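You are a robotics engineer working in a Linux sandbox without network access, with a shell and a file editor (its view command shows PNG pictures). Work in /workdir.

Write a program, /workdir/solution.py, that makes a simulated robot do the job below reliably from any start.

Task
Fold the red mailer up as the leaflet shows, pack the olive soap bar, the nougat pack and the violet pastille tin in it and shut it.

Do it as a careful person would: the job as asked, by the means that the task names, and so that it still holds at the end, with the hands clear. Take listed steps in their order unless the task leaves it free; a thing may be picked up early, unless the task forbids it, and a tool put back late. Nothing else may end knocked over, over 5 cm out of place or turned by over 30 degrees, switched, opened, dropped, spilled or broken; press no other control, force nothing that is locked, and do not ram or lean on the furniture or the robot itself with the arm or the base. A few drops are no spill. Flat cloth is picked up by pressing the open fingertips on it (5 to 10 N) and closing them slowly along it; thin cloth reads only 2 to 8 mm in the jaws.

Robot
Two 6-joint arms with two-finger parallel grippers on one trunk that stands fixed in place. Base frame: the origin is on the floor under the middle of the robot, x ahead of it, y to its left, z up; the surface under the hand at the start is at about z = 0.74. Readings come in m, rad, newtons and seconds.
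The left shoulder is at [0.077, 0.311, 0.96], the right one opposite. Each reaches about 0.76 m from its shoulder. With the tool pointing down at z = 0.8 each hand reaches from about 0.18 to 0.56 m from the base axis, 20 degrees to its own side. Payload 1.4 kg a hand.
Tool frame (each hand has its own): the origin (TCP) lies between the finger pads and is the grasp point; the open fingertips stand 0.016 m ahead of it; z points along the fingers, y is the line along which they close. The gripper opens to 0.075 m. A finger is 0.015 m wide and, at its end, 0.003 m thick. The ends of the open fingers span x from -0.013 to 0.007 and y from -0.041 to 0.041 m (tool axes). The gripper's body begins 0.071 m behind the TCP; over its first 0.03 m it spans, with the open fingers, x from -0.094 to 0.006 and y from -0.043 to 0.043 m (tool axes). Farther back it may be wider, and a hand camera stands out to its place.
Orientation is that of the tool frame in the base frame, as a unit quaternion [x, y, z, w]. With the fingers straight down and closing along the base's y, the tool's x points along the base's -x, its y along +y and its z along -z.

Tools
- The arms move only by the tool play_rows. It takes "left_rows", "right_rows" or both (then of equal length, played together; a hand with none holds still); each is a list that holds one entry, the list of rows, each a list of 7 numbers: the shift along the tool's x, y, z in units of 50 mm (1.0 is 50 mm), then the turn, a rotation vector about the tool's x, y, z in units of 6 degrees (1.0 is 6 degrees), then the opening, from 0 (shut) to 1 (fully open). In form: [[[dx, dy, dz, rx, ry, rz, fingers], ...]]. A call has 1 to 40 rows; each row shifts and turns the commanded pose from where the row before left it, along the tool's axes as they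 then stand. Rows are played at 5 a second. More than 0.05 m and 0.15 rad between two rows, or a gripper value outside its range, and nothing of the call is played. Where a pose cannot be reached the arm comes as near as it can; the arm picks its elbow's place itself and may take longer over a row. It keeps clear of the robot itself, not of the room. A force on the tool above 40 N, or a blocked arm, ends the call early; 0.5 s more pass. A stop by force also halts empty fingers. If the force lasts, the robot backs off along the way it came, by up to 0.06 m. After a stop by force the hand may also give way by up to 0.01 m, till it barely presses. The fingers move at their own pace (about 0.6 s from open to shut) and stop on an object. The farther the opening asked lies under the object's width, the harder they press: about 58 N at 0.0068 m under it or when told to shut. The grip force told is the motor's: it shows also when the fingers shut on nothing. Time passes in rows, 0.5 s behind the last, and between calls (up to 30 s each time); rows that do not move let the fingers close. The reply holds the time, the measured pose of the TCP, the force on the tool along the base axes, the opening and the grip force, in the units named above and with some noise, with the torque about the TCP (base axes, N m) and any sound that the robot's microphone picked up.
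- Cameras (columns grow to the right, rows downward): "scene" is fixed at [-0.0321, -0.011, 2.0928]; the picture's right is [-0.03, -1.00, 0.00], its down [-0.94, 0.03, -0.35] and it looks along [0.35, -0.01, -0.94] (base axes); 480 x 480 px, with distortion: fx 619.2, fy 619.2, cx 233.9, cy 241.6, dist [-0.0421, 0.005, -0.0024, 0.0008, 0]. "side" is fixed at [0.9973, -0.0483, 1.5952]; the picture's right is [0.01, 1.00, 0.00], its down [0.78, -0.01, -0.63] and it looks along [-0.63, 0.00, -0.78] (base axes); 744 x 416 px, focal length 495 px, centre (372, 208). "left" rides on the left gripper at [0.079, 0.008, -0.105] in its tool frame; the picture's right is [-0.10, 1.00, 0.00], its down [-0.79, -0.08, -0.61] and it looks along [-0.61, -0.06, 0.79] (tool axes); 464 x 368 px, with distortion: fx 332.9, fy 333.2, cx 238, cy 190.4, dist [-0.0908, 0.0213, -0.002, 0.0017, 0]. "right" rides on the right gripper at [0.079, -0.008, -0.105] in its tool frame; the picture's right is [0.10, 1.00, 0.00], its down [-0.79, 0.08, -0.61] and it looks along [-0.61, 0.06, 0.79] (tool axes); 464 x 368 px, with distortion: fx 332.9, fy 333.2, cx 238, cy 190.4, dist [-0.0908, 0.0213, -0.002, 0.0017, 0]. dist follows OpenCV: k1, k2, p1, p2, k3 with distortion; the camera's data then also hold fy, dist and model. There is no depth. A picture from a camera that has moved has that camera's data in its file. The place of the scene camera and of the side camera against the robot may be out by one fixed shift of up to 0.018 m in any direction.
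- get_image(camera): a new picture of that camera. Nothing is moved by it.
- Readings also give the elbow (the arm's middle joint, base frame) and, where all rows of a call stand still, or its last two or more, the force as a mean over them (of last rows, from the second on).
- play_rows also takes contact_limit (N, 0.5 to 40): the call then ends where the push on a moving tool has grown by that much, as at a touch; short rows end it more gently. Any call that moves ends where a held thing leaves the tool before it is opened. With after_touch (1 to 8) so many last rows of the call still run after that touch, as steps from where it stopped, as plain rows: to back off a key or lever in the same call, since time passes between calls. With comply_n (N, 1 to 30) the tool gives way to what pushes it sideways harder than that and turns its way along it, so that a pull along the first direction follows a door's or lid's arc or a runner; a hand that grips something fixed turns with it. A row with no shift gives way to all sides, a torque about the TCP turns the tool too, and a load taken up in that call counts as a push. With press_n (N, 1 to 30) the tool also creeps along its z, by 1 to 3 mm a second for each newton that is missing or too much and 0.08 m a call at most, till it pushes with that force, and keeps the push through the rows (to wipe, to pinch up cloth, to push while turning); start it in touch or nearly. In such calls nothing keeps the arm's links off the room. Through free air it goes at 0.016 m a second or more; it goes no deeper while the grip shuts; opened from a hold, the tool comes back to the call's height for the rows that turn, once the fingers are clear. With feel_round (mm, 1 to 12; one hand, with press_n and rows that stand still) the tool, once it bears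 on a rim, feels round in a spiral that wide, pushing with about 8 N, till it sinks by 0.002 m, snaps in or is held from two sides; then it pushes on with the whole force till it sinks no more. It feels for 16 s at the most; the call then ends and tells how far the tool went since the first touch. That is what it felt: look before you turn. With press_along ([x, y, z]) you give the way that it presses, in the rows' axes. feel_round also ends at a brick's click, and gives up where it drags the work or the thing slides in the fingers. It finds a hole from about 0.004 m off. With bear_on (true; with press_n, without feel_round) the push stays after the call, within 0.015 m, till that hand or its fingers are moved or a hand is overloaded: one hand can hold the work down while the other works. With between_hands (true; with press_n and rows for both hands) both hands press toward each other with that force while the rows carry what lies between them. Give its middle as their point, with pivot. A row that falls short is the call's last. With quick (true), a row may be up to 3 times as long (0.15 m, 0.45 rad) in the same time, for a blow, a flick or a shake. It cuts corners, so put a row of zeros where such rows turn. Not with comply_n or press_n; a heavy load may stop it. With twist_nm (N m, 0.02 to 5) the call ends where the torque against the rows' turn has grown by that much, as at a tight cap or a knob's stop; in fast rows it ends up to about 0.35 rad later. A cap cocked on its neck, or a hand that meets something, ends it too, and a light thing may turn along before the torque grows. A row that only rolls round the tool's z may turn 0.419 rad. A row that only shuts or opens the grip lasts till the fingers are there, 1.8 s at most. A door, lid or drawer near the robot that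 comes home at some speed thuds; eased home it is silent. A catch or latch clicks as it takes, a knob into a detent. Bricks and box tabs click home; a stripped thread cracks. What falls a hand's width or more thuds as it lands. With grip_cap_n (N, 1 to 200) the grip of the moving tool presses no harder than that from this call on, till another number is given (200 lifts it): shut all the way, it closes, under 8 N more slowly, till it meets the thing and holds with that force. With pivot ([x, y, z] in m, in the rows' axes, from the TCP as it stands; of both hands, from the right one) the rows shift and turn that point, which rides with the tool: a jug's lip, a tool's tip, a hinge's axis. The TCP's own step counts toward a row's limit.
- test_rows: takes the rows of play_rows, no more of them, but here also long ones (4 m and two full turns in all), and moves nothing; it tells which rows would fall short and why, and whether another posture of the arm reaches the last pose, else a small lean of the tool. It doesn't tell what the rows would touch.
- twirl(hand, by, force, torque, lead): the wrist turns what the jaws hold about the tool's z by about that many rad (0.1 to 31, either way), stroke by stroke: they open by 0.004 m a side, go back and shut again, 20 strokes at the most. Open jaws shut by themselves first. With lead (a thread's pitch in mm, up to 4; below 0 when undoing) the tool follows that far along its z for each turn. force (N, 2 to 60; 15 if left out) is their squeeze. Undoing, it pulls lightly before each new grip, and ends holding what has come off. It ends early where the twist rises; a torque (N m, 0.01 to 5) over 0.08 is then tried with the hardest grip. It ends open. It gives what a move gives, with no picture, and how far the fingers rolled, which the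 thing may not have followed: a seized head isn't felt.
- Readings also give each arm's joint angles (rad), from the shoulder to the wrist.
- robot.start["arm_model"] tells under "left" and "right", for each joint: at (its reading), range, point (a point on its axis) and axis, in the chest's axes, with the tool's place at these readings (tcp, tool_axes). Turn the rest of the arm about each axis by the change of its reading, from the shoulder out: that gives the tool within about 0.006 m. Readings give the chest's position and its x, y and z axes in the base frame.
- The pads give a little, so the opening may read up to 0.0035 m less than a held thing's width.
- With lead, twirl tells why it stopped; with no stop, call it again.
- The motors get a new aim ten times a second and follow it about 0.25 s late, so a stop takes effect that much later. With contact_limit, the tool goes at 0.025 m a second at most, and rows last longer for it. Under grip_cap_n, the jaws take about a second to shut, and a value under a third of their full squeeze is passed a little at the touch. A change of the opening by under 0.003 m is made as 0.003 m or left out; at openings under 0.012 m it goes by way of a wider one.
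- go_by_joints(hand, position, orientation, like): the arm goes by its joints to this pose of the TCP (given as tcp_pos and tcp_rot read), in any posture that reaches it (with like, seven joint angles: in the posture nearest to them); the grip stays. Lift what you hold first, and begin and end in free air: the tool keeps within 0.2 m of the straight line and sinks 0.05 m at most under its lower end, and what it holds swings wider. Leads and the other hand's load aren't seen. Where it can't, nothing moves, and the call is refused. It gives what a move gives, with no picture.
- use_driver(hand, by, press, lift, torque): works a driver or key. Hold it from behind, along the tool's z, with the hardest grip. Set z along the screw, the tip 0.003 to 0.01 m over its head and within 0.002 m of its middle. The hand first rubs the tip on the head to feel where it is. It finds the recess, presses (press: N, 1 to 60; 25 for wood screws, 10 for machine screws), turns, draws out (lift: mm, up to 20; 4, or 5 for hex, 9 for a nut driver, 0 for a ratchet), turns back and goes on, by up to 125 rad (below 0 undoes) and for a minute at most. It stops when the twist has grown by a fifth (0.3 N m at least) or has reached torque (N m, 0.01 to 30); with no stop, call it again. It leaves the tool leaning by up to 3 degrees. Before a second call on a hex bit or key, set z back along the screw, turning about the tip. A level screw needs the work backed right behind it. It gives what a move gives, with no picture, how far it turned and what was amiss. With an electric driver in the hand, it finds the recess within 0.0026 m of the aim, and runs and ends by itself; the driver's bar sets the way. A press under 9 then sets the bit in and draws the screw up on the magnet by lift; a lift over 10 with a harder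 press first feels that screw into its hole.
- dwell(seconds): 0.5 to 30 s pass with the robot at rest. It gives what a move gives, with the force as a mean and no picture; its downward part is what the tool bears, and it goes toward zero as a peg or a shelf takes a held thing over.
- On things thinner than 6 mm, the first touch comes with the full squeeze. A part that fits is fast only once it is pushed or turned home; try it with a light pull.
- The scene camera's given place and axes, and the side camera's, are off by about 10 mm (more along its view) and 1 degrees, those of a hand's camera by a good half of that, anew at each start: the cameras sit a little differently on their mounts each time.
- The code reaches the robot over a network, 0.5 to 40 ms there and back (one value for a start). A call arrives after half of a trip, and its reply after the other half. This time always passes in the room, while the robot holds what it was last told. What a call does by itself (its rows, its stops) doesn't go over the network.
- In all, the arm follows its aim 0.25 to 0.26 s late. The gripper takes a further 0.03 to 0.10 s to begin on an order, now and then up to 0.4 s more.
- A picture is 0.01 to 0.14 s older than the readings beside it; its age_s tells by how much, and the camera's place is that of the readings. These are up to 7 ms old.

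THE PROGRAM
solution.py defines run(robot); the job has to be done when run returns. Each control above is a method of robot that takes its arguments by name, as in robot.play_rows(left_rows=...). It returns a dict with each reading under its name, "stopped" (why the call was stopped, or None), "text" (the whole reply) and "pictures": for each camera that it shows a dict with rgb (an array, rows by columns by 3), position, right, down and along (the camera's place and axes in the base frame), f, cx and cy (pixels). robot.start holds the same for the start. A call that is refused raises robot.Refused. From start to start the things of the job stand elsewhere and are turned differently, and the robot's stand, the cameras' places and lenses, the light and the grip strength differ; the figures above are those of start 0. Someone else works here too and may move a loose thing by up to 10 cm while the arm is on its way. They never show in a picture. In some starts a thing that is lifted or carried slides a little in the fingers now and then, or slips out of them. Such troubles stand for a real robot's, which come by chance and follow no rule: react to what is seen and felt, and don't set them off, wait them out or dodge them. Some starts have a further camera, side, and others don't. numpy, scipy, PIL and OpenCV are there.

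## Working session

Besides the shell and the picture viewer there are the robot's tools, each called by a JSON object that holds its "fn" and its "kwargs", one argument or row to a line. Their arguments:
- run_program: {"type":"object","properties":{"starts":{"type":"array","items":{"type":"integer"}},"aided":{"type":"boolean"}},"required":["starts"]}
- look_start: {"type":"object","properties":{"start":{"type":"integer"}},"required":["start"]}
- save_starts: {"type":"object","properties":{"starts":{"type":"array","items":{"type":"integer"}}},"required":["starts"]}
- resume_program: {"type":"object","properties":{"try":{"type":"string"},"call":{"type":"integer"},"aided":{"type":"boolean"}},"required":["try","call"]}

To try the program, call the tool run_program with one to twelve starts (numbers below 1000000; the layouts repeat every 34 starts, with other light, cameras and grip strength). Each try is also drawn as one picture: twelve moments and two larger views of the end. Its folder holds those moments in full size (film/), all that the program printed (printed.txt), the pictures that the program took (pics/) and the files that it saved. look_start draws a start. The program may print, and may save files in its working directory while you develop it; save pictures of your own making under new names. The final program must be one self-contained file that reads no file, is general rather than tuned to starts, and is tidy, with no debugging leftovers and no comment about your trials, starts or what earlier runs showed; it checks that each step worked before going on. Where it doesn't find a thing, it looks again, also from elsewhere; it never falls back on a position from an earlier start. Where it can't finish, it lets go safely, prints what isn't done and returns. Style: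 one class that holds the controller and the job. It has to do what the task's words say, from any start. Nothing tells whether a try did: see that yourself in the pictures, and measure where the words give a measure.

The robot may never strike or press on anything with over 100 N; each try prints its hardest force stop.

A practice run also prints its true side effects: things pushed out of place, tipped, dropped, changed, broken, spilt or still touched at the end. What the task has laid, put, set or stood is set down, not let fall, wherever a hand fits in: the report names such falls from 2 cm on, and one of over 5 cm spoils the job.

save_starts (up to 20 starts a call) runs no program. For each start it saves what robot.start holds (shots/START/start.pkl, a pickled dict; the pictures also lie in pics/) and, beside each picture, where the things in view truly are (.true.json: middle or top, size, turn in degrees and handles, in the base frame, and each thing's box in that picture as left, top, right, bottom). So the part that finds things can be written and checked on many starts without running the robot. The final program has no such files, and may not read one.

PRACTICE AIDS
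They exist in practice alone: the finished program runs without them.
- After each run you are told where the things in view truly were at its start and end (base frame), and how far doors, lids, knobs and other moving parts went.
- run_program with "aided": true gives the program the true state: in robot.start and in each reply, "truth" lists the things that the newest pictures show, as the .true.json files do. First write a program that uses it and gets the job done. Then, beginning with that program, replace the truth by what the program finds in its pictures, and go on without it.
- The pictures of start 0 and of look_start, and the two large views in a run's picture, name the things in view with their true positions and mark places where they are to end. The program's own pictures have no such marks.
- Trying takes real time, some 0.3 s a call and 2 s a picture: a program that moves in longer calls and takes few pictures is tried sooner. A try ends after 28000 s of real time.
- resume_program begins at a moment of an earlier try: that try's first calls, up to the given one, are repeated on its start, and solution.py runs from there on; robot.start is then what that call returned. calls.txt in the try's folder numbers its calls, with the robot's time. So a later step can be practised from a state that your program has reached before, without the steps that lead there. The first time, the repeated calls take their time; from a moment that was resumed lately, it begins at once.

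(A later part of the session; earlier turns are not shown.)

```bash
cd /workdir && cat src/50_steps.py src/60_job.py
```

```text
    # ------------------------------------------------------------------ the walls

    def lift_front(self):
        """Tilts the floor up against the pinned back wall, which starts the back crease, and pinches the front wall."""
        edge, tilt = (-0.1172, 0.03), self.fold['back']
        self.pin('right', 'back', 0.097, 0.0, self.aim(90, 22, 40))
        if tilt < 15:
            first = self.get_under('left', 'floor', edge, 90)
        else:
            self.fold['floor'] = tilt
            self.track('floor')
            first = (max(self.fold['floor'] - 8, 10), 0.018, 0, 0.45, 0, 38, 45)
            pose = self.stroke('floor', edge, 90, first)[0]
            self.travel('left', pose[:3], 0.04 * pose[1][:, 2])
        keys = [(22, 0.006, 2, 0.45, 0, 38, 42), (45, 0.018, 0, 0.45, 0, 38, 45), (92, 0.02, 0, 0.45, 0, 38, 28)]
        self.play({'left': self.stroke('floor', edge, 90, first, *(key for key in keys if key[0] > first[0]), lift=1.5),
                   'right': self.line('right', [(None, None, None, -16 * UP)])})
        self.catch_up('left', self.crease('floor', 92)[0][:, 2])
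        self.wait(7)
        self.play({'left': self.stroke('floor', edge, 90, keys[-1], (64, 0.02, 0, 0.3, 0, 38, 26))})
        self.grip('left', 0.0)
        if self.width('left') < 0.001:
            raise Hindered('the front edge slid off the finger')
        self.fold.update(floor=64, back=64)
        self.shift('right', 0.02 * UP - 0.07 * self.goal['right'][1][:, 2])
        self.park('right')
        self.fold['back'] = 53
        self.play({'left': self.carry('left', 'front', (*self.box, 5, 59, 0), (*self.box, 0, 70, 3), (*self.box, 0, 90, 2))})

    def raise_front(self):
        """Takes the mailer by its front wall, and bends that well over, since card springs back."""
        if self.fold['front'] < 25:
            self.lift_front()
        else:
            self.pinch('left', -1, -0.03, 38)
        box = self.stations['overbend']
        self.play({'left': self.carry('left', 'front', (*box, 0, 90, 1), (*box, 0, 100, 3), (*box, 0, 147, 4))})
        self.wait(8)
        self.play({'left': self.carry('left', 'front', (*box, 0, 86, 1), (*box[:2], -75, 0, 86, 1))})
        self.fold['back'] = 42
        self.let_go('left')
        self.park('left')
        self.track('front', 'back')

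    def raise_back(self):
        """Pins the left side panel, and pushes the lid from behind till the back wall is bent well over."""
        self.slide(self.stations['back'])
        self.pin('left', 'left inner', 0.0, 0.196, self.aim(0, 15), 0.55)
        start = min(self.fold['back'] - 7, 80)
        keys = [(start, 0.208, -0.16, 10, 0, 62), (start, 0.208, -0.085, 10, 0, 62), (90, 0.208, -0.06, 10, 0, 58),
                (120, 0.18, -0.05, 10, 0, 48), (151, 0.135, -0.04, 10, 0, 35)]
        self.travel('right', self.shove('back', keys[0])[0])
        self.settle('right', 0.003)
        self.play({'right': self.shove('back', *keys)})
        self.catch_up('right', self.crease('back', 151)[0][:, 2])
        self.wait(9)
        self.play({'right': self.shove('back', keys[4], keys[3], (86, 0.208, -0.07, 10, 0, 54),
                                       (80, 0.208, -0.19, 10, 0, 54))})
        self.fold['back'] = 85
        self.park('right')
        self.shift('left', 0.08 * UP)
        self.park('left')
        self.track('back')

    def fold_in(self, side, part):
        """Pushes an ear or a wing round from outside and well into the box, and keeps it there a while."""
        s, panel = SIDE[side], f'{side} {part}'
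        a, end, yaws, force = {'back ear': (0.074, 146, (16, 36), 0), 'front ear': (-0.074, 140, (12, 17), 0),
                               'wing': (0.175, 156, (16, 38), 6)}[part]
        reach = 0.124 if part == 'wing' else 0.127
        keys = [(angle, a, s * b, s * yaw, 0, -62 * s) for angle, b, yaw in
                [(0, reach + 0.003, 0), (33, 0.13, 0), (90, reach, yaws[0]), (end, reach, yaws[1])]]
        path, across = self.shove(panel, *keys[:2]), self.crease(panel, 10)[0][:, 2]
        path = [(path[0][0] - gap * across, *path[0][1:]) for gap in (0.022, 0.017, 0.012, 0.008, 0.004)] + path
        self.travel(side, path[0], 0.04 * path[0][1][:, 2])
        self.settle(side, 0.003)
        pushes = np.interp(np.arange(len(path)), [3, len(path) - 1], [0, force])
        self.play({side: [(*pose, push * across) for pose, push in zip(path, pushes)]})
        for more in (3, 6):
            if force and (self.goal[side][0] - self.pose(side)[0]) @ across > 0:
                self.move(side, (None, None, None, (force + more) * across))
        path = self.shove(panel, *keys[1:])
        self.play({side: [(*pose, force / 3 * self.crease(panel, angle)[0][:, 2])
                          for pose, angle in zip(path, np.linspace(33, end, len(path)))]})
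        if not force:
            self.catch_up(side, self.crease(panel, end)[0][:, 2], 5)
        self.wait(8)
        if force:
            self.play({side: self.shove(panel, keys[3], (80, *keys[2][1:]))})
        self.fold[panel] = 85
        self.shift(side, -0.09 * self.goal[side][1][:, 2])

    def fold_ears(self, side):
        self.hold(OTHER[side], self.stations[f'{side} ears'], -0.02, 25, 8)
        for part in ('back ear', 'front ear'):
            if self.fold[f'{side} {part}'] < 65:
                self.fold_in(side, part)
        self.let_go(OTHER[side])
        self.park(OTHER[side])
        self.inspect(side, f'{side} back ear', f'{side} front ear')

    def lift_side(self, side):
        """Gets under a flat side panel and lifts it upright once, so that it stays raised."""
        panel, edge = f'{side} outer', (0.008, SIDE[side] * 0.2238)
        under = self.get_under(side, panel, edge, 0)
        upright = (92, 0.018, 0, 0.45, 0, 33, 15)
        self.play({side: self.stroke(panel, edge, 0, under, (25, 0.006, 2, 0.45, 0, 35, 40),
                                     (50, 0.016, 0, 0.45, 0, 34, 38), upright, lift=1.5)})
        self.wait(4)
        self.play({side: self.stroke(panel, edge, 0, upright, (50, 0.016, 0, 0.45, 0, 33, 40),
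                                     (50, -0.02, 0, 0.45, 0, 33, 40))})
        self.fold[panel] = 49
        self.track(panel)
        if self.fold[panel] < 25:
            raise Hindered(f'the {side} side panel slid off the finger')

    def nudge_back(self, side):
        """Sets the back wall quite upright, so that its ear doesn't stand in the way of the side wall's top."""
        s = SIDE[side]
        keys = [(angle, 0.185, 0.11 * s, -10 * s, 0, -62 * s) for angle in (self.fold['back'] - 9, 96, 74)]
        path = self.shove('back', *keys)
        self.travel(side, path[0], 0.04 * path[0][1][:, 2])
        self.play({side: path})
        self.fold['back'] = 85
        self.shift(side, -0.06 * path[0][1][:, 2])

    def clasp(self, side, lean, depth, gap=None):
        """The pose of shut jaws round a rolled side wall, leaning into the box, with the tips so far below its top."""
        s, tilt = SIDE[side], np.radians(lean)
        axes = self.aim(0, 33, s * lean)
        gap = gap or 0.0097 * np.cos(tilt) + depth * np.sin(tilt)
        return self.at(0.01, s * (0.0948 + depth * np.sin(tilt)), 0.0645 - depth) - gap / 2 * s * axes[:, 1], axes, 0.0, FREE

    def roll_side(self, side):
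        """Stands a side panel up, rolls its inner half over the ears and works its tabs into the floor's slots."""
        s, panel = SIDE[side], f'{side} outer'
        self.hold(OTHER[side], self.stations[f'{side} wall'])
        if self.fold[panel] < 25:
            self.lift_side(side)
        if self.fold['back'] < 84:
            self.nudge_back(side)
        path = self.shove(panel, (self.fold[panel] - 14, 0, 0.2 * s, 0, 33, -52 * s), (60, 0, 0.197 * s, 0, 33, -42 * s),
                          (90, 0, 0.197 * s, 0, 33, -20 * s))
        self.travel(side, path[0], 0.04 * path[0][1][:, 2])
        clicks = self.clicks
        self.play({side: path + self.roll_over(
            side, (0, 0.034, 0, 20, 2), (30, 0.034, 0.5, 20, 3.5), (60, 0.034, 0.76, 18, 3), (90, 0.036, 0.7, 10, 3),
            (120, 0.042, 0.68, -4, 3), (150, 0.05, 0.58, -14, 2))})
        self.fold.update({panel: 90, f'{side} top': 90, f'{side} inner': 90})
        self.move(side, (*self.clasp(side, 14, 0.034, 0.04)[:2], 0.58), step=0.008)
        self.seat_tabs(side)
        self.let_go(OTHER[side])
        self.park(OTHER[side])
        self.press_top(side, 0.0885)
        self.park(side)
        self.latched[side] = self.clicks > clicks
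        self.track(panel, f'{side} top', f'{side} inner')

    def seat_tabs(self, side):
        """Squeezes the rolled wall, rights the jaws so that the tabs come over their slots, and lets them drop in."""
        self.play({side: [self.clasp(side, 14, 0.036, 0.03)] * 3}, grip_cap_n=45)
        self.move(side, self.clasp(side, 14, 0.038), self.clasp(side, 0, 0.038), self.clasp(side, 3, 0.038), step=0.003)
        self.grip(side, (self.width(side) + 0.004) / JAW)
        self.grip(side, 0.0)
        self.move(side, self.clasp(side, 14, 0.038), step=0.003)
        self.grip(side, (self.width(side) + 0.004) / JAW)
        self.grip(side, 0.6, grip_cap_n=200)
        self.let_go(side, 0.8)

    def press_top(self, side, b):
        self.move(side, (self.at(0, SIDE[side] * b, 0.082), self.aim(0, 33), 0.0))
        self.track(hand=side)
        self.move(side, (self.at(0, SIDE[side] * b, 0.076),))
        self.settle(side)
        self.move(side, (self.at(0, SIDE[side] * b, 0.069),), (None, None, None, -16 * UP), (None,), step=0.005)
        self.shift(side, 0.05 * UP)

    # ------------------------------------------------------------------ the lid

    def fold_wing(self, side):
        self.hold(OTHER[side], self.stations[f'{side} wing'])
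        self.fold_in(side, 'wing')
        self.let_go(OTHER[side])
        self.park(OTHER[side], side)
        self.track(f'{side} wing', 'lid')

    def on_flap(self, hand, *keys):
        """Poses in which the pad of the upper finger bears on the tuck flap from outside.

        Each key gives: the flap's angle, how far the lid gives way, the tool's angle from upright, the tips'
        distance from the crease, the gap of the jaws, and the pushes down and toward the back."""
        s, back, path = SIDE[hand], turn('z', self.box[2])[:, 0], []
        for flap, lid, lean, reach, gap, down, push in self.between(keys, [5, 5, 5, 0.008, 0.008, 2, 2]):
            frame, origin = self.frames(fold={**self.fold, 'flap': flap, 'lid': self.fold['lid'] + lid})['flap']
            axes = self.aim(-90 * s, 36, s * lean)
            clear = (0.058 - reach) * np.sin(np.radians(max(lean - flap - lid, 0)))
            path.append((origin + frame @ [0.2216 + reach, 0.015 * s, -0.002] + s * (clear - gap / 2) * axes[:, 1],
                         axes, gap / JAW, push * back - down * UP))
        return path

    def fold_flap(self, hand):
        """Pinches the tuck flap and breaks its crease, then presses its end down till it is bent well over."""
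        self.slide(self.stations['lid'])
        start = self.fold['flap']
        if start < 30:
            path = []
            for flap, back, down in self.between([(start, 0, 0), (start, 0, 7), (start + 20, 2.5, 7), (50, 1.5, 6),
                                                  (78, 0.5, 4), (42, 0, 0)], [5, 1, 3.5]):
                frame, origin = self.crease('flap', flap)
                path.append((origin + frame @ [0.2336, 0.015 * SIDE[hand], 0],
                             frame @ turn('y', 90) @ self.lean(-90 * SIDE[hand], 36), 0.0,
                             back * turn('z', self.box[2])[:, 0] - down * UP))
            self.come_to(hand, (path[0][0] - 0.07 * path[0][1][:, 2], path[0][1], 0.5), FREE, 0.004)
            self.move(hand, path[0][:2])
            self.settle(hand, 0.002)
            self.grip(hand, 0.0)
            if self.width(hand) < 0.001:
                raise Hindered('the tuck flap is not in the jaws')
            self.play({hand: path[:-8]})
            self.wait(3)
            self.play({hand: path[-8:] + self.on_flap(hand, *[(36, 0, 42, 0.012, 0.014, 0, 0)] * 3,
                                                      (36, 0, 42, 0.052, 0.014, 0, 0))})
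            start = 42
        else:
            pose = self.on_flap(hand, (start - 8, 0, min(start, 70), 0.052, 0.025, 0, 0))[0]
            self.travel(hand, pose, 0.03 * pose[1][:, 2])
            self.settle(hand, 0.002)
        keys = [(start - 6, 0, min(start, 70), 0.052, 0.014, 0, 0), (start - 2, 1, min(start + 20, 76), 0.052, 0.02, 1.5, 0.5),
                (max(start, 66), 3, 76, 0.053, 0.02, 4, 0.5), (90, 5, 72, 0.052, 0.02, 4, 0.5),
                (110, 3, 68, 0.048, 0.02, 3.5, 1), (132, 1, 66, 0.046, 0.02, 3, 1.5)]
        self.play({hand: self.on_flap(hand, *keys)})
        self.wait(8)
        self.play({hand: self.on_flap(hand, keys[-1], (100, 1, 66, 0.046, 0.02, 0, 0), (64, 0, 66, 0.048, 0.02, 0, 0),
                                      (64, 0, 66, 0.085, 0.02, 0, 0))})
        self.fold['flap'] = 78
        self.park(hand)
        self.track('flap', 'lid')

    def astride(self, hand, *keys):
        """Poses in which the jaws stand astride the corner between lid and tuck flap.

        Each key gives: the angles of lid and flap, the tool's angle from upright, the front finger's distance from the
        flap's crease, and the pushes toward the lid's crease and round it."""
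        s, path = SIDE[hand], []
        for lid, flap, lean, reach, down, push in self.between(keys, [4, 5, 5, 0.005, 2, 2]):
            frames = self.frames(fold={**self.fold, 'lid': lid, 'flap': flap})
            axes, (frame, origin) = self.aim(-90 * s, 36, s * lean), frames['lid']
            front = frames['flap'][1] + frames['flap'][0] @ [0.2216 + reach, 0.012 * s, -0.002]
            gap = ((front - origin) @ frame[:, 2] + 0.002) / -(s * axes[:, 1] @ frame[:, 2])
            gap = min(gap + 0.0006 * max(115 - flap, 0), 0.056)
            path.append((front + gap / 2 * s * axes[:, 1], axes, gap / JAW, frame @ [-down, 0, push]))
        return path

    def shut_lid(self, hand):
        """Keeps the tuck flap bent between the jaws while they lower the lid, lets it go inside and presses the lid home."""
        s, lid = SIDE[hand], self.fold['lid']
        keys = [(lid + 2, self.fold['flap'], 2, 0.046, 0, 0), (lid + 5, 95, 2, 0.046, 2.5, 0), (lid + 3, 112, 2, 0.042, 2.5, 0),
                (lid + 2, 124, 2, 0.036, 2.5, 0), (lid + 6, 124, 2, 0.036, 3, 2.5), (max(lid + 10, 20), 123, 5, 0.036, 2.5, 3.5),
                (40, 122, 15, 0.035, 2, 3.5), (56, 121, 27, 0.034, 2, 3.5), (70, 120, 35, 0.032, 1.5, 3.5)]
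        tip, axes, opening, _ = self.astride(hand, keys[0])[0]
        self.come_to(hand, (tip + 0.012 * UP, axes, opening), -0.01 * UP, 0.002)
        self.play({hand: self.line(hand, [(tip,)], 0.008) + self.astride(hand, *keys)})
        self.catch_up(hand, self.crease('lid', 70)[0][:, 2], 7)
        path, push = [], np.linalg.norm(self.goal[hand][3])
        for lid, gap, lean, push in self.between([(70, 0.037, 35, push), (74, 0.045, 14, push), (78, 0.065, 5, push),
                                                  (90, 0.07, 0, 9)], [4, 0.008, 5, 2]):
            axes, (frame, origin) = self.aim(-90 * s, 36, s * lean), self.crease('lid', lid)
            path.append((origin + frame @ [0.1896, 0.012 * s, -CARD / 2] - gap / 2 * s * axes[:, 1], axes, gap / JAW,
                         push * frame[:, 2]))
        self.play({hand: path})
        self.wait(10)
        self.fold.update(lid=90, flap=90)
        self.shift(hand, 0.06 * UP)
        self.park(hand)
        self.wait(5)
        self.track('lid', 'flap')

    # ------------------------------------------------------------------ the job

    def place_blank(self):
        """Drags the flat blank one leg of the way to its station."""
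        way = self.way_of_blank()
        self.drag(*[box for box in way[3::3] if abs(box[2] - self.box[2]) < 65])
        self.park(*SIDE)
        self.track()

    def blank_is_placed(self):
        miss = self.stations['blank'] - self.box
        return np.linalg.norm(miss[:2]) < 0.018 and abs(wrap(miss[2])) < 8

    def next_step(self):
        """The first step that is not done, as far as is seen: what it is, the stations it needs, and how it is done."""
        fold = self.fold
        if not self.stations:
            return 'finding the blank', (), self.calibrate
        if fold['front'] < 60:
            stations = ('blank', 'overbend', 'back')
            if not self.blank_is_placed():
                return 'turning the blank', stations, self.place_blank
            return 'raising the front wall', stations, self.raise_front
        if fold['back'] < 62:
            return 'raising the back wall', ('back',), self.raise_back
        for side in SIDE:
            if fold[f'{side} outer'] < 25 and min(fold[f'{side} front ear'], fold[f'{side} back ear']) < 60:
                return f'folding the {side} ears', (f'{side} ears',), lambda: self.fold_ears(side)
        for side in ('right', 'left'):
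            if not self.latched[side]:
                return f'locking the {side} wall', (f'{side} wall',), lambda: self.roll_side(side)
        for name in GOODS:
            if name not in self.packed:
                return f'packing the {name}', (), lambda: self.pack(name)
        if fold['lid'] < 35:
            for side in SIDE:
                if fold[f'{side} wing'] < 65:
                    return f'folding the {side} wing', (), lambda: self.fold_wing(side)
            if fold['flap'] < 58:
                return 'folding the tuck flap', (), lambda: self.fold_flap('left')
        if fold['back'] + fold['lid'] < 172:
            return 'shutting the lid', (), lambda: self.shut_lid('left')
        return None

    def make_room(self, stations):
        """The step that gets one of the goods out of the way of the work at these stations, if any is in it."""
        order = list(STATIONS)
        later = order[order.index(stations[0]):order.index('packing')]
        for name in GOODS:
            if name not in self.goods:
                return f'finding the {name}', lambda: self.find(name)
        for name, pose in self.goods.items():
            if self.clear_of_work(self.outline(name, pose), stations).min() < 0.002:
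                return f'moving the {name} aside', lambda: self.move_aside(name, stations, later)
        return None

    def withdraw(self):
        """Lets go of everything, low down if it is one of the goods, and takes both hands out of the way."""
        self.sent = {hand: self.read_pose(hand) for hand in SIDE}
        self.goal = {hand: (*self.pose(hand), self.goal[hand][2], FREE) for hand in SIDE}
        self.trim = dict.fromkeys(SIDE, np.zeros(6))
        load, self.load = self.load, None
        for hand in SIDE:
            tip, axes, _, _ = self.goal[hand]
            opening = min(self.width(hand) / JAW + 0.25, 1.0)
            ways = [[(None, None, opening), (None,), (None,)], [(tip - 0.05 * axes[:, 2],), (tip - 0.05 * axes[:, 2] + 0.06 * UP,)]]
            if load and load[0] == hand and self.width(hand) > 0.02:
                tip = np.r_[tip[:2], TABLE + 0.012]
                ways = [[(tip,)], ways[0], [(tip + 0.1 * UP,)]]
            for way in ways if self.surroundings()(tip) < 0.07 else []:
                with contextlib.suppress(Hindered, self.robot.Refused):
                    self.move(hand, *way, grip_cap_n=200 if way is ways[-1] else 10)
        for hand in SIDE:
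            with contextlib.suppress(Hindered, self.robot.Refused):
                self.park(hand)

    def recover(self):
        """After a mishap: gets clear, and looks at everything anew."""
        self.withdraw()
        if self.stations:
            self.fold['floor'] = 0.0
            self.track(*[panel for panel in PANELS if panel != 'floor' or self.fold['left front ear'] < 45])
            self.goods = {}

    def do(self):
        """Takes step after step, each till it is seen to be done, and gives up on one that fails time and again."""
        attempts = collections.Counter()
        while step := self.next_step():
            what, stations, action = step
            what, action = stations and self.make_room(stations) or (what, action)
            attempts[what] += 1
            if attempts[what] > 8:
                self.withdraw()
                print(f'Not done: {what}, and all that comes after it.')
                return
            try:
                action()
            except (Hindered, self.robot.Refused) as trouble:
                print(f'While {what}: {trouble}')
                self.recover()
        self.park(*SIDE)
        print('The mailer is folded, packed and shut.')


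def run(robot):
    MailerJob(robot).do()
```

```bash
cd /workdir && cat src/45_goods.py; cat dev/mk.py; cat dev/full.py; cat tmp/g2.py; cat tmp/g1.py
```

```text
    # ------------------------------------------------------------------ handling the goods

    def room_at(self, hand, tip, axes, space):
        """How easily (rad) an open hand takes a pose, its fingers clear of all that isn't low."""
        fingers = self.finger_points(0.9)[::7] @ axes.T + tip
        clear = space(fingers[fingers[:, 2] > TABLE + 0.022]).min() > 0.007 and fingers[:, 2].min() > TABLE
        return self.ease(hand, tip, axes, space) if clear else -1.0

    def gaze(self, hand, point, distance, yaws):
        """Brings a hand's camera so far from a point, and takes a picture; None if it can't get there."""
        space, choices = self.surroundings(), []
        for yaw, pitch in itertools.product(yaws, (-20, -10, 0, 20)):
            axes = self.lean(yaw, pitch)
            tip = point - axes @ (distance * np.array([-0.56, 0, 0.83]) + self.mount[hand][0])
            choices.append((min(self.room_at(hand, tip, axes, space), 10 * (space(tip) - 0.02), 0.3) - 0.001 * pitch, tip, axes))
        room, tip, axes = max(choices, key=lambda choice: choice[0])
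        if room < 0.05:
            return None
        self.travel(hand, (tip, axes, 1.0))
        return self.look(hand)

    def find(self, name, views=None):
        """Finds one of the goods with the fixed cameras, else with the hands' cameras from place after place."""
        self.goods.pop(name, None)
        pose = self.spot(name, views or [self.look(camera) for camera in self.fixed])
        for (hand, s), (x, y) in itertools.product(SIDE.items(), [(0.2, 0.1), (0.38, 0.1), (0.25, 0.3)]):
            if pose is None:
                point = np.array([self.near + x, (self.left if s > 0 else self.right) - s * y, TABLE])
                self.park(OTHER[hand])
                view = self.gaze(hand, point, 0.33, s * np.array([-90, -60, -30, 0, 30]))
                pose = view and self.spot(name, [view])
        if pose is None:
            raise Hindered(f'the {name} is nowhere to be seen')
        self.goods[name] = pose

    def grasp_pose(self, place, yaw, pitch):
        """The pose of the jaws round a thing that lies on the table."""
        axes = self.lean(yaw, pitch)
        return np.array([*place[:2], TABLE + 0.004 + 0.01 * np.sin(np.radians(pitch))]) + 0.003 * axes[:, 0] * [1, 1, 0], axes

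    def best_grasp(self, name, pose, pitches, hands, space):
        """The hand, yaw and pitch by which one of the goods at a pose is taken most easily; None if it can't be."""
        width, length, _ = GOODS[name]
        others = np.vstack([self.outline(other, at) for other, at in self.goods.items() if other != name] + [FREE])
        yaws = [(yaw, 0) for yaw in range(-180, 180, 15)] if width == length else [
            (pose[2] + way + skew, abs(skew)) for way in (0, 180) for skew in (0, -12, 12)]
        best = (0.04, None)
        for hand, pitch, (yaw, skew) in itertools.product(hands, pitches, yaws):
            tip, axes = self.grasp_pose(pose, yaw, pitch)
            fingers = tip + np.outer([-1, 1], axes[:, 1]) * (width / 2 + 0.015)
            room = min(self.room_at(hand, tip, axes, space), 0.35,
                       20 * (np.linalg.norm(fingers[:, None] - others, axis=-1).min() - 0.008))
            if room > best[0]:
                room = min(room, self.room_at(hand, tip - 0.06 * axes[:, 2], axes, space))
                score = room * (1 - skew / 20) - 0.0002 * abs(wrap(yaw + 20 * SIDE[hand])) - 0.001 * abs(pitch - pitches[0])
                best = max(best, (score, (hand, yaw, pitch)), key=lambda choice: choice[0])
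        return best[1]

    def elbow_room(self, name, points):
        """How far points keep from the ends of the bare strip and, with room for a finger, from mailer and other goods."""
        things = [self.outline(other, at) for other, at in self.goods.items() if other != name]
        things = [np.linspace(outline, outline.mean(axis=0), 3).reshape(-1, 3) for outline in things]
        gaps = [KDTree(np.vstack(part)[:, :2]).query(points[..., :2])[0] - more
                for part, more in ((things + [FREE], 0.02), (self.card_points(), 0.006))]
        return np.vstack([gaps, self.room_on_table(points)]).min(axis=0)

    def free_place(self, name, grasps, space, now, later):
        """One of the grasps, and a pose in which it can lay one of the goods out of the way of the steps that come now.

        Better still if the pose is out of the way of the later steps too, and if it can be packed from there."""
        places = np.array(list(itertools.product(np.arange(self.near, 0.7, 0.01), np.arange(self.right, self.left, 0.01))))
        places = places[self.elbow_room(name, places) > GOODS[name][0] / 2 + 0.006]
        poses = np.array([(*place, heading) for place in places for heading in range(-80, 81, 20)])
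        outlines = np.array([self.outline(name, (0, 0, heading))[::3] for heading in range(-80, 81, 20)])
        outlines = (outlines + np.c_[places, np.zeros(len(places))][:, None, None]).reshape(-1, 8, 3)
        gap = self.elbow_room(name, outlines).min(axis=1) - 0.004
        if now:
            gap = np.minimum(gap, self.clear_of_work(outlines, now).min(axis=1) - 0.008)
        poses, outlines, gap = poses[gap > 0], outlines[gap > 0], gap[gap > 0]
        cost = -6 * np.minimum(gap, 0.025)
        if later and len(poses):
            cost += 0.3 * (self.clear_of_work(outlines, later).min(axis=1) < 0.012)
        best = (np.inf, None)
        for hand, yaw, pitch in grasps:
            costs = (cost + np.linalg.norm(poses[:, :2] - [0.45, 0.25 * SIDE[hand]], axis=1)
                     + np.linalg.norm(poses[:, :2] - self.goods[name][:2], axis=1) / 2
                     + 0.0005 * np.abs(poses[:, 2] + 20 * SIDE[hand]))
            for index in np.argsort(costs)[:1500]:
                pose = poses[index]
                if costs[index] < best[0] and self.room_at(hand, *self.grasp_pose(pose, pose[2], pitch), space) > 0.15:
                    handy = self.room_at(hand, *self.grasp_pose(pose, pose[2], PACKING[name][3]), space) > 0.15
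                    best = min(best, (costs[index] + 0.15 * (not handy), ((hand, yaw, pitch), pose)), key=lambda choice: choice[0])
        if best[1] is None:
            raise Hindered(f'there is no free place for the {name}')
        return best[1]

    def pull_nearer(self, name):
        """Draws one of the goods that can't be taken where it lies toward the robot, by one end, so that it trails."""
        pose, space = self.goods[name], self.surroundings(name)
        hand = 'left' if pose[1] > self.box[1] else 'right'
        outward = np.degrees(np.arctan2(pose[1] - 0.3 * SIDE[hand], pose[0] - 0.06))
        choices = []
        for off, way, roll in itertools.product(range(-60, 61, 15), (-1, 1), (30, 42, 54)):
            pull, lengthwise = -0.1 * turn('z', outward + off)[:, 0], turn('z', pose[2])[:, 0]
            tip = [*pose[:2], TABLE + THICK] + lengthwise * np.sign(lengthwise @ pull) * (GOODS[name][1] / 2 - 0.016)
            axes = self.lean(outward + 90 * way, 0, -roll * way)
            gap = self.elbow_room(name, np.linspace(tip + pull / 3, tip + pull, 4)).min()
            room = min(self.room_at(hand, at, axes, space) for at in (tip, tip + 0.03 * UP, tip + pull))
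            choices.append((min(room, 0.3) + 8 * min(gap, 0.03) - abs(off) / 1000 - roll / 2000 - (room < 0), tip, axes, pull))
        score, tip, axes, pull = max(choices, key=lambda choice: choice[0])
        if score < 0:
            raise Hindered(f'the {name} is out of reach')
        self.travel(hand, (tip + 0.015 * UP, axes, 0.0), -0.015 * UP)
        self.settle(hand, 0.003)
        self.move(hand, (tip,), (None, None, None, -3.5 * UP), (tip + pull, None, None, 15 * pull - 3.5 * UP), step=0.008)
        self.shift(hand, 0.04 * UP)
        self.park(hand)
        self.find(name)

    def pick(self, name, hand, yaw, pitch):
        """Takes one of the goods, after a last look at it from close by."""
        width, length, _ = GOODS[name]
        was = self.goods[name]
        tip, axes = self.grasp_pose(was, yaw, pitch)
        self.travel(hand, (tip + axes @ [0.012, 0, -0.06], axes, 1.0))
        pose = self.spot(name, [self.look(hand)], was)
        turned = 0 if pose is None or width == length else wrap(pose[2] - was[2], 180)
        if pose is None or np.linalg.norm(pose[:2] - was[:2]) > 0.025 or abs(turned) > 20:
            raise Hindered(f'the {name} is no longer where it was')
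        self.goods[name] = pose
        tip, axes = self.grasp_pose(pose, yaw + turned, pitch)
        self.move(hand, (tip - 0.03 * axes[:, 2], axes, min(1.0, (width + 0.026) / JAW)))
        self.settle(hand)
        self.move(hand, (tip,), step=0.01)
        self.grip(hand, 0.0, grip_cap_n=PACKING[name][5])
        if abs(self.width(hand) - width) > 0.007:
            raise Hindered(f'the {name} is not in the jaws')
        self.load = (hand, (self.outline(name, self.goods.pop(name), 0.0) - tip) @ axes)
        self.shift(hand, 0.035 * UP)

    def set_down(self, name, hand, tip, axes, down):
        """Carries one of the goods to a pose, coming in along down, sets it down there and lets go."""
        width = GOODS[name][0]
        self.travel(hand, (tip - down, axes, 0.0), -0.01 * UP)
        self.settle(hand)
        if self.width(hand) < width - 0.008:
            raise Hindered(f'the {name} has slipped out')
        self.move(hand, (tip - 0.01 * down / -down[2],), step=0.012)
        self.load = None
        self.move(hand, (tip, None, None, -2 * UP), step=0.005)
        self.move(hand, (None, None, (width + 0.007) / JAW, FREE), (None,))
        self.move(hand, (tip - 1.2 * down,), step=0.012, grip_cap_n=200)

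    def move_aside(self, name, now=(), later=()):
        """Lays one of the goods where it is out of the way of these steps and easy to take."""
        self.find(name)
        space = self.surroundings(name)
        grasps = [self.best_grasp(name, self.goods[name], [pitch], SIDE, space) for pitch in (15, 30, 42, 0)]
        if not any(grasps):
            return self.pull_nearer(name)
        (hand, yaw, pitch), pose = self.free_place(name, filter(None, grasps), space, now, later)
        self.pick(name, hand, yaw, pitch)
        self.set_down(name, hand, *self.grasp_pose(pose, pose[2], pitch), -0.035 * UP)
        self.goods[name] = pose
        self.park(hand)
        self.find(name)

    def pack(self, name):
        """Sets one of the goods down in its place in the box, and sees that it lies there."""
        a, b, heading, pitch, tilt, _ = PACKING[name]
        self.slide(self.stations['packing'])
        self.find(name)
        grasp = self.best_grasp(name, self.goods[name], [pitch], SIDE, self.surroundings(name))
        if grasp is None:
            return self.move_aside(name)
        hand = grasp[0]
        self.pick(name, *grasp)
        self.track()
        tilted = turn('z', self.box[2]) @ (turn('y', -tilt) if heading else turn('x', tilt * np.sign(b)))
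        axes = tilted @ self.lean(-SIDE[hand] * heading, pitch)
        height = 0.006 + CARD + 0.01 * np.sin(np.radians(pitch)) + GOODS[name][0] / 2 * np.sin(np.radians(tilt))
        self.set_down(name, hand, self.at(a, b, height) + 0.003 * axes[:, 0] * [1, 1, 0], axes,
                      -0.085 * (UP + tilted[:, 2] * [0.6, 0.6, 0]))
        view = self.gaze(hand, self.at(a, b, 0.02), 0.25, self.box[2] - SIDE[hand] * np.array([0, 20, 45, 70]))
        self.park(hand)
        views = [self.look(camera) for camera in self.fixed]
        self.fit_mailer(views, ())
        pose = self.spot(name, views + [view] * bool(view), self.at(a, b, 0), THICK + CARD)
        if pose is None or (np.abs((pose[:2] - self.box[:2]) @ turn('z', self.box[2])[:2, :2]) > [0.045, 0.075]).any():
            raise Hindered(f'the {name} is not in the box')
        self.packed[name] = pose
#!/usr/bin/env python3
# mk.py EXP[:UNTIL] [RUN TAG]  -> solution.py = src + harness + dev/EXP.py, with the state marked TAG in RUN embedded
import sys,glob,pickle,base64,os
os.chdir('/workdir')
src=''.join(open(f).read() for f in sorted(glob.glob('src/*.py')))
if sys.argv[1]!='final':
    st='None'; exp,_,until=sys.argv[1].partition(':')
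    if len(sys.argv)>2:
        run=sorted(glob.glob('runs/*'+sys.argv[2]))[-1]; s=pickle.load(open(run+'/states.pkl','rb'))[sys.argv[3]]
        st='pickle.loads(__import__("base64").b64decode(%r))'%base64.b64encode(pickle.dumps(s)); print('resume',os.path.basename(run),'call',s['n'])
    src=src[:src.index('def run(robot)')]+open('dev/harness.py').read()+'STATE='+st+'\nUNTIL=%r\n'%(until or None)+open('dev/'+exp+'.py').read()
open('solution.py','w').write(src); compile(src,'solution.py','exec')
def experiment(J):
    J.until=UNTIL; J.do()
__name__='x'
exec(open('/workdir/tmp/g1.py').read())
ST=list(STATIONS)[:7]; tot=0
for k in L:
    J=setup(k); out=[]
    for i,now in ((0,ST[:3]),(3,ST[3:5]),(5,ST[5:6]),(6,ST[6:7])):
        for rep in range(2):
          for n in GOODS:
            g=J.goods[n]
            if J.clear_of_work(J.outline(n,g),now).min()<.003:
                sp=J.free_space(n); G=[b for p in (15,30,42,0) for b in [J.best_grasp(n,g,[p],SIDE,sp)] if b]; tot+=1
                try: gr,J.goods[n]=J.free_place(n,G or [('left' if g[1]>0 else 'right',0,15)],sp,now,ST[i:]); out.append(str(i)+n[0]+('' if G else '!')+('' if gr[0][0]==('r' if n[0]=='n' else 'l') else 'X')+'(%.0f,%.0f)'%tuple(J.goods[n][:2]*100))
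                except Hindered: out.append(str(i)+n[0]+'NONE')
        J.box=J.station(now[-1]); J.fold.update(front=90,back=85)
    print(k,*out,end=' | ')
print(tot)
exec(open('/workdir/dev/data.py').read())
import time
L=pickle.load(open('tmp/layouts.pkl','rb'))
def setup(k):
    l=L[k]; J=MailerJob(Stub(k)); J.near,J.left,J.right,J.far=l['near'],l['left'],l['left']-.69,l['far']; J.box=l['box'].copy(); J.goods={n:g.copy() for n,g in l['goods'].items()}
    if k==33: J.far=np.array([(-1,.71),(1,.71)])
    return J
if __name__=='__main__':
  for k in L:
    J=setup(k); out=[]
    for n in GOODS:
        g=J.goods.pop(n); sp=J.free_space(); J.goods[n]=g
        a=J.best_grasp(n,g,[PACKING[n][3]],SIDE,sp); b=a or J.best_grasp(n,g,[15,0,30,42,-15],SIDE,sp)
        if not a: out.append('%s%s:%s'%(n[0],np.round(g,2),b and '%s %.0f %d'%b))
    if out: print(k,*out)
```

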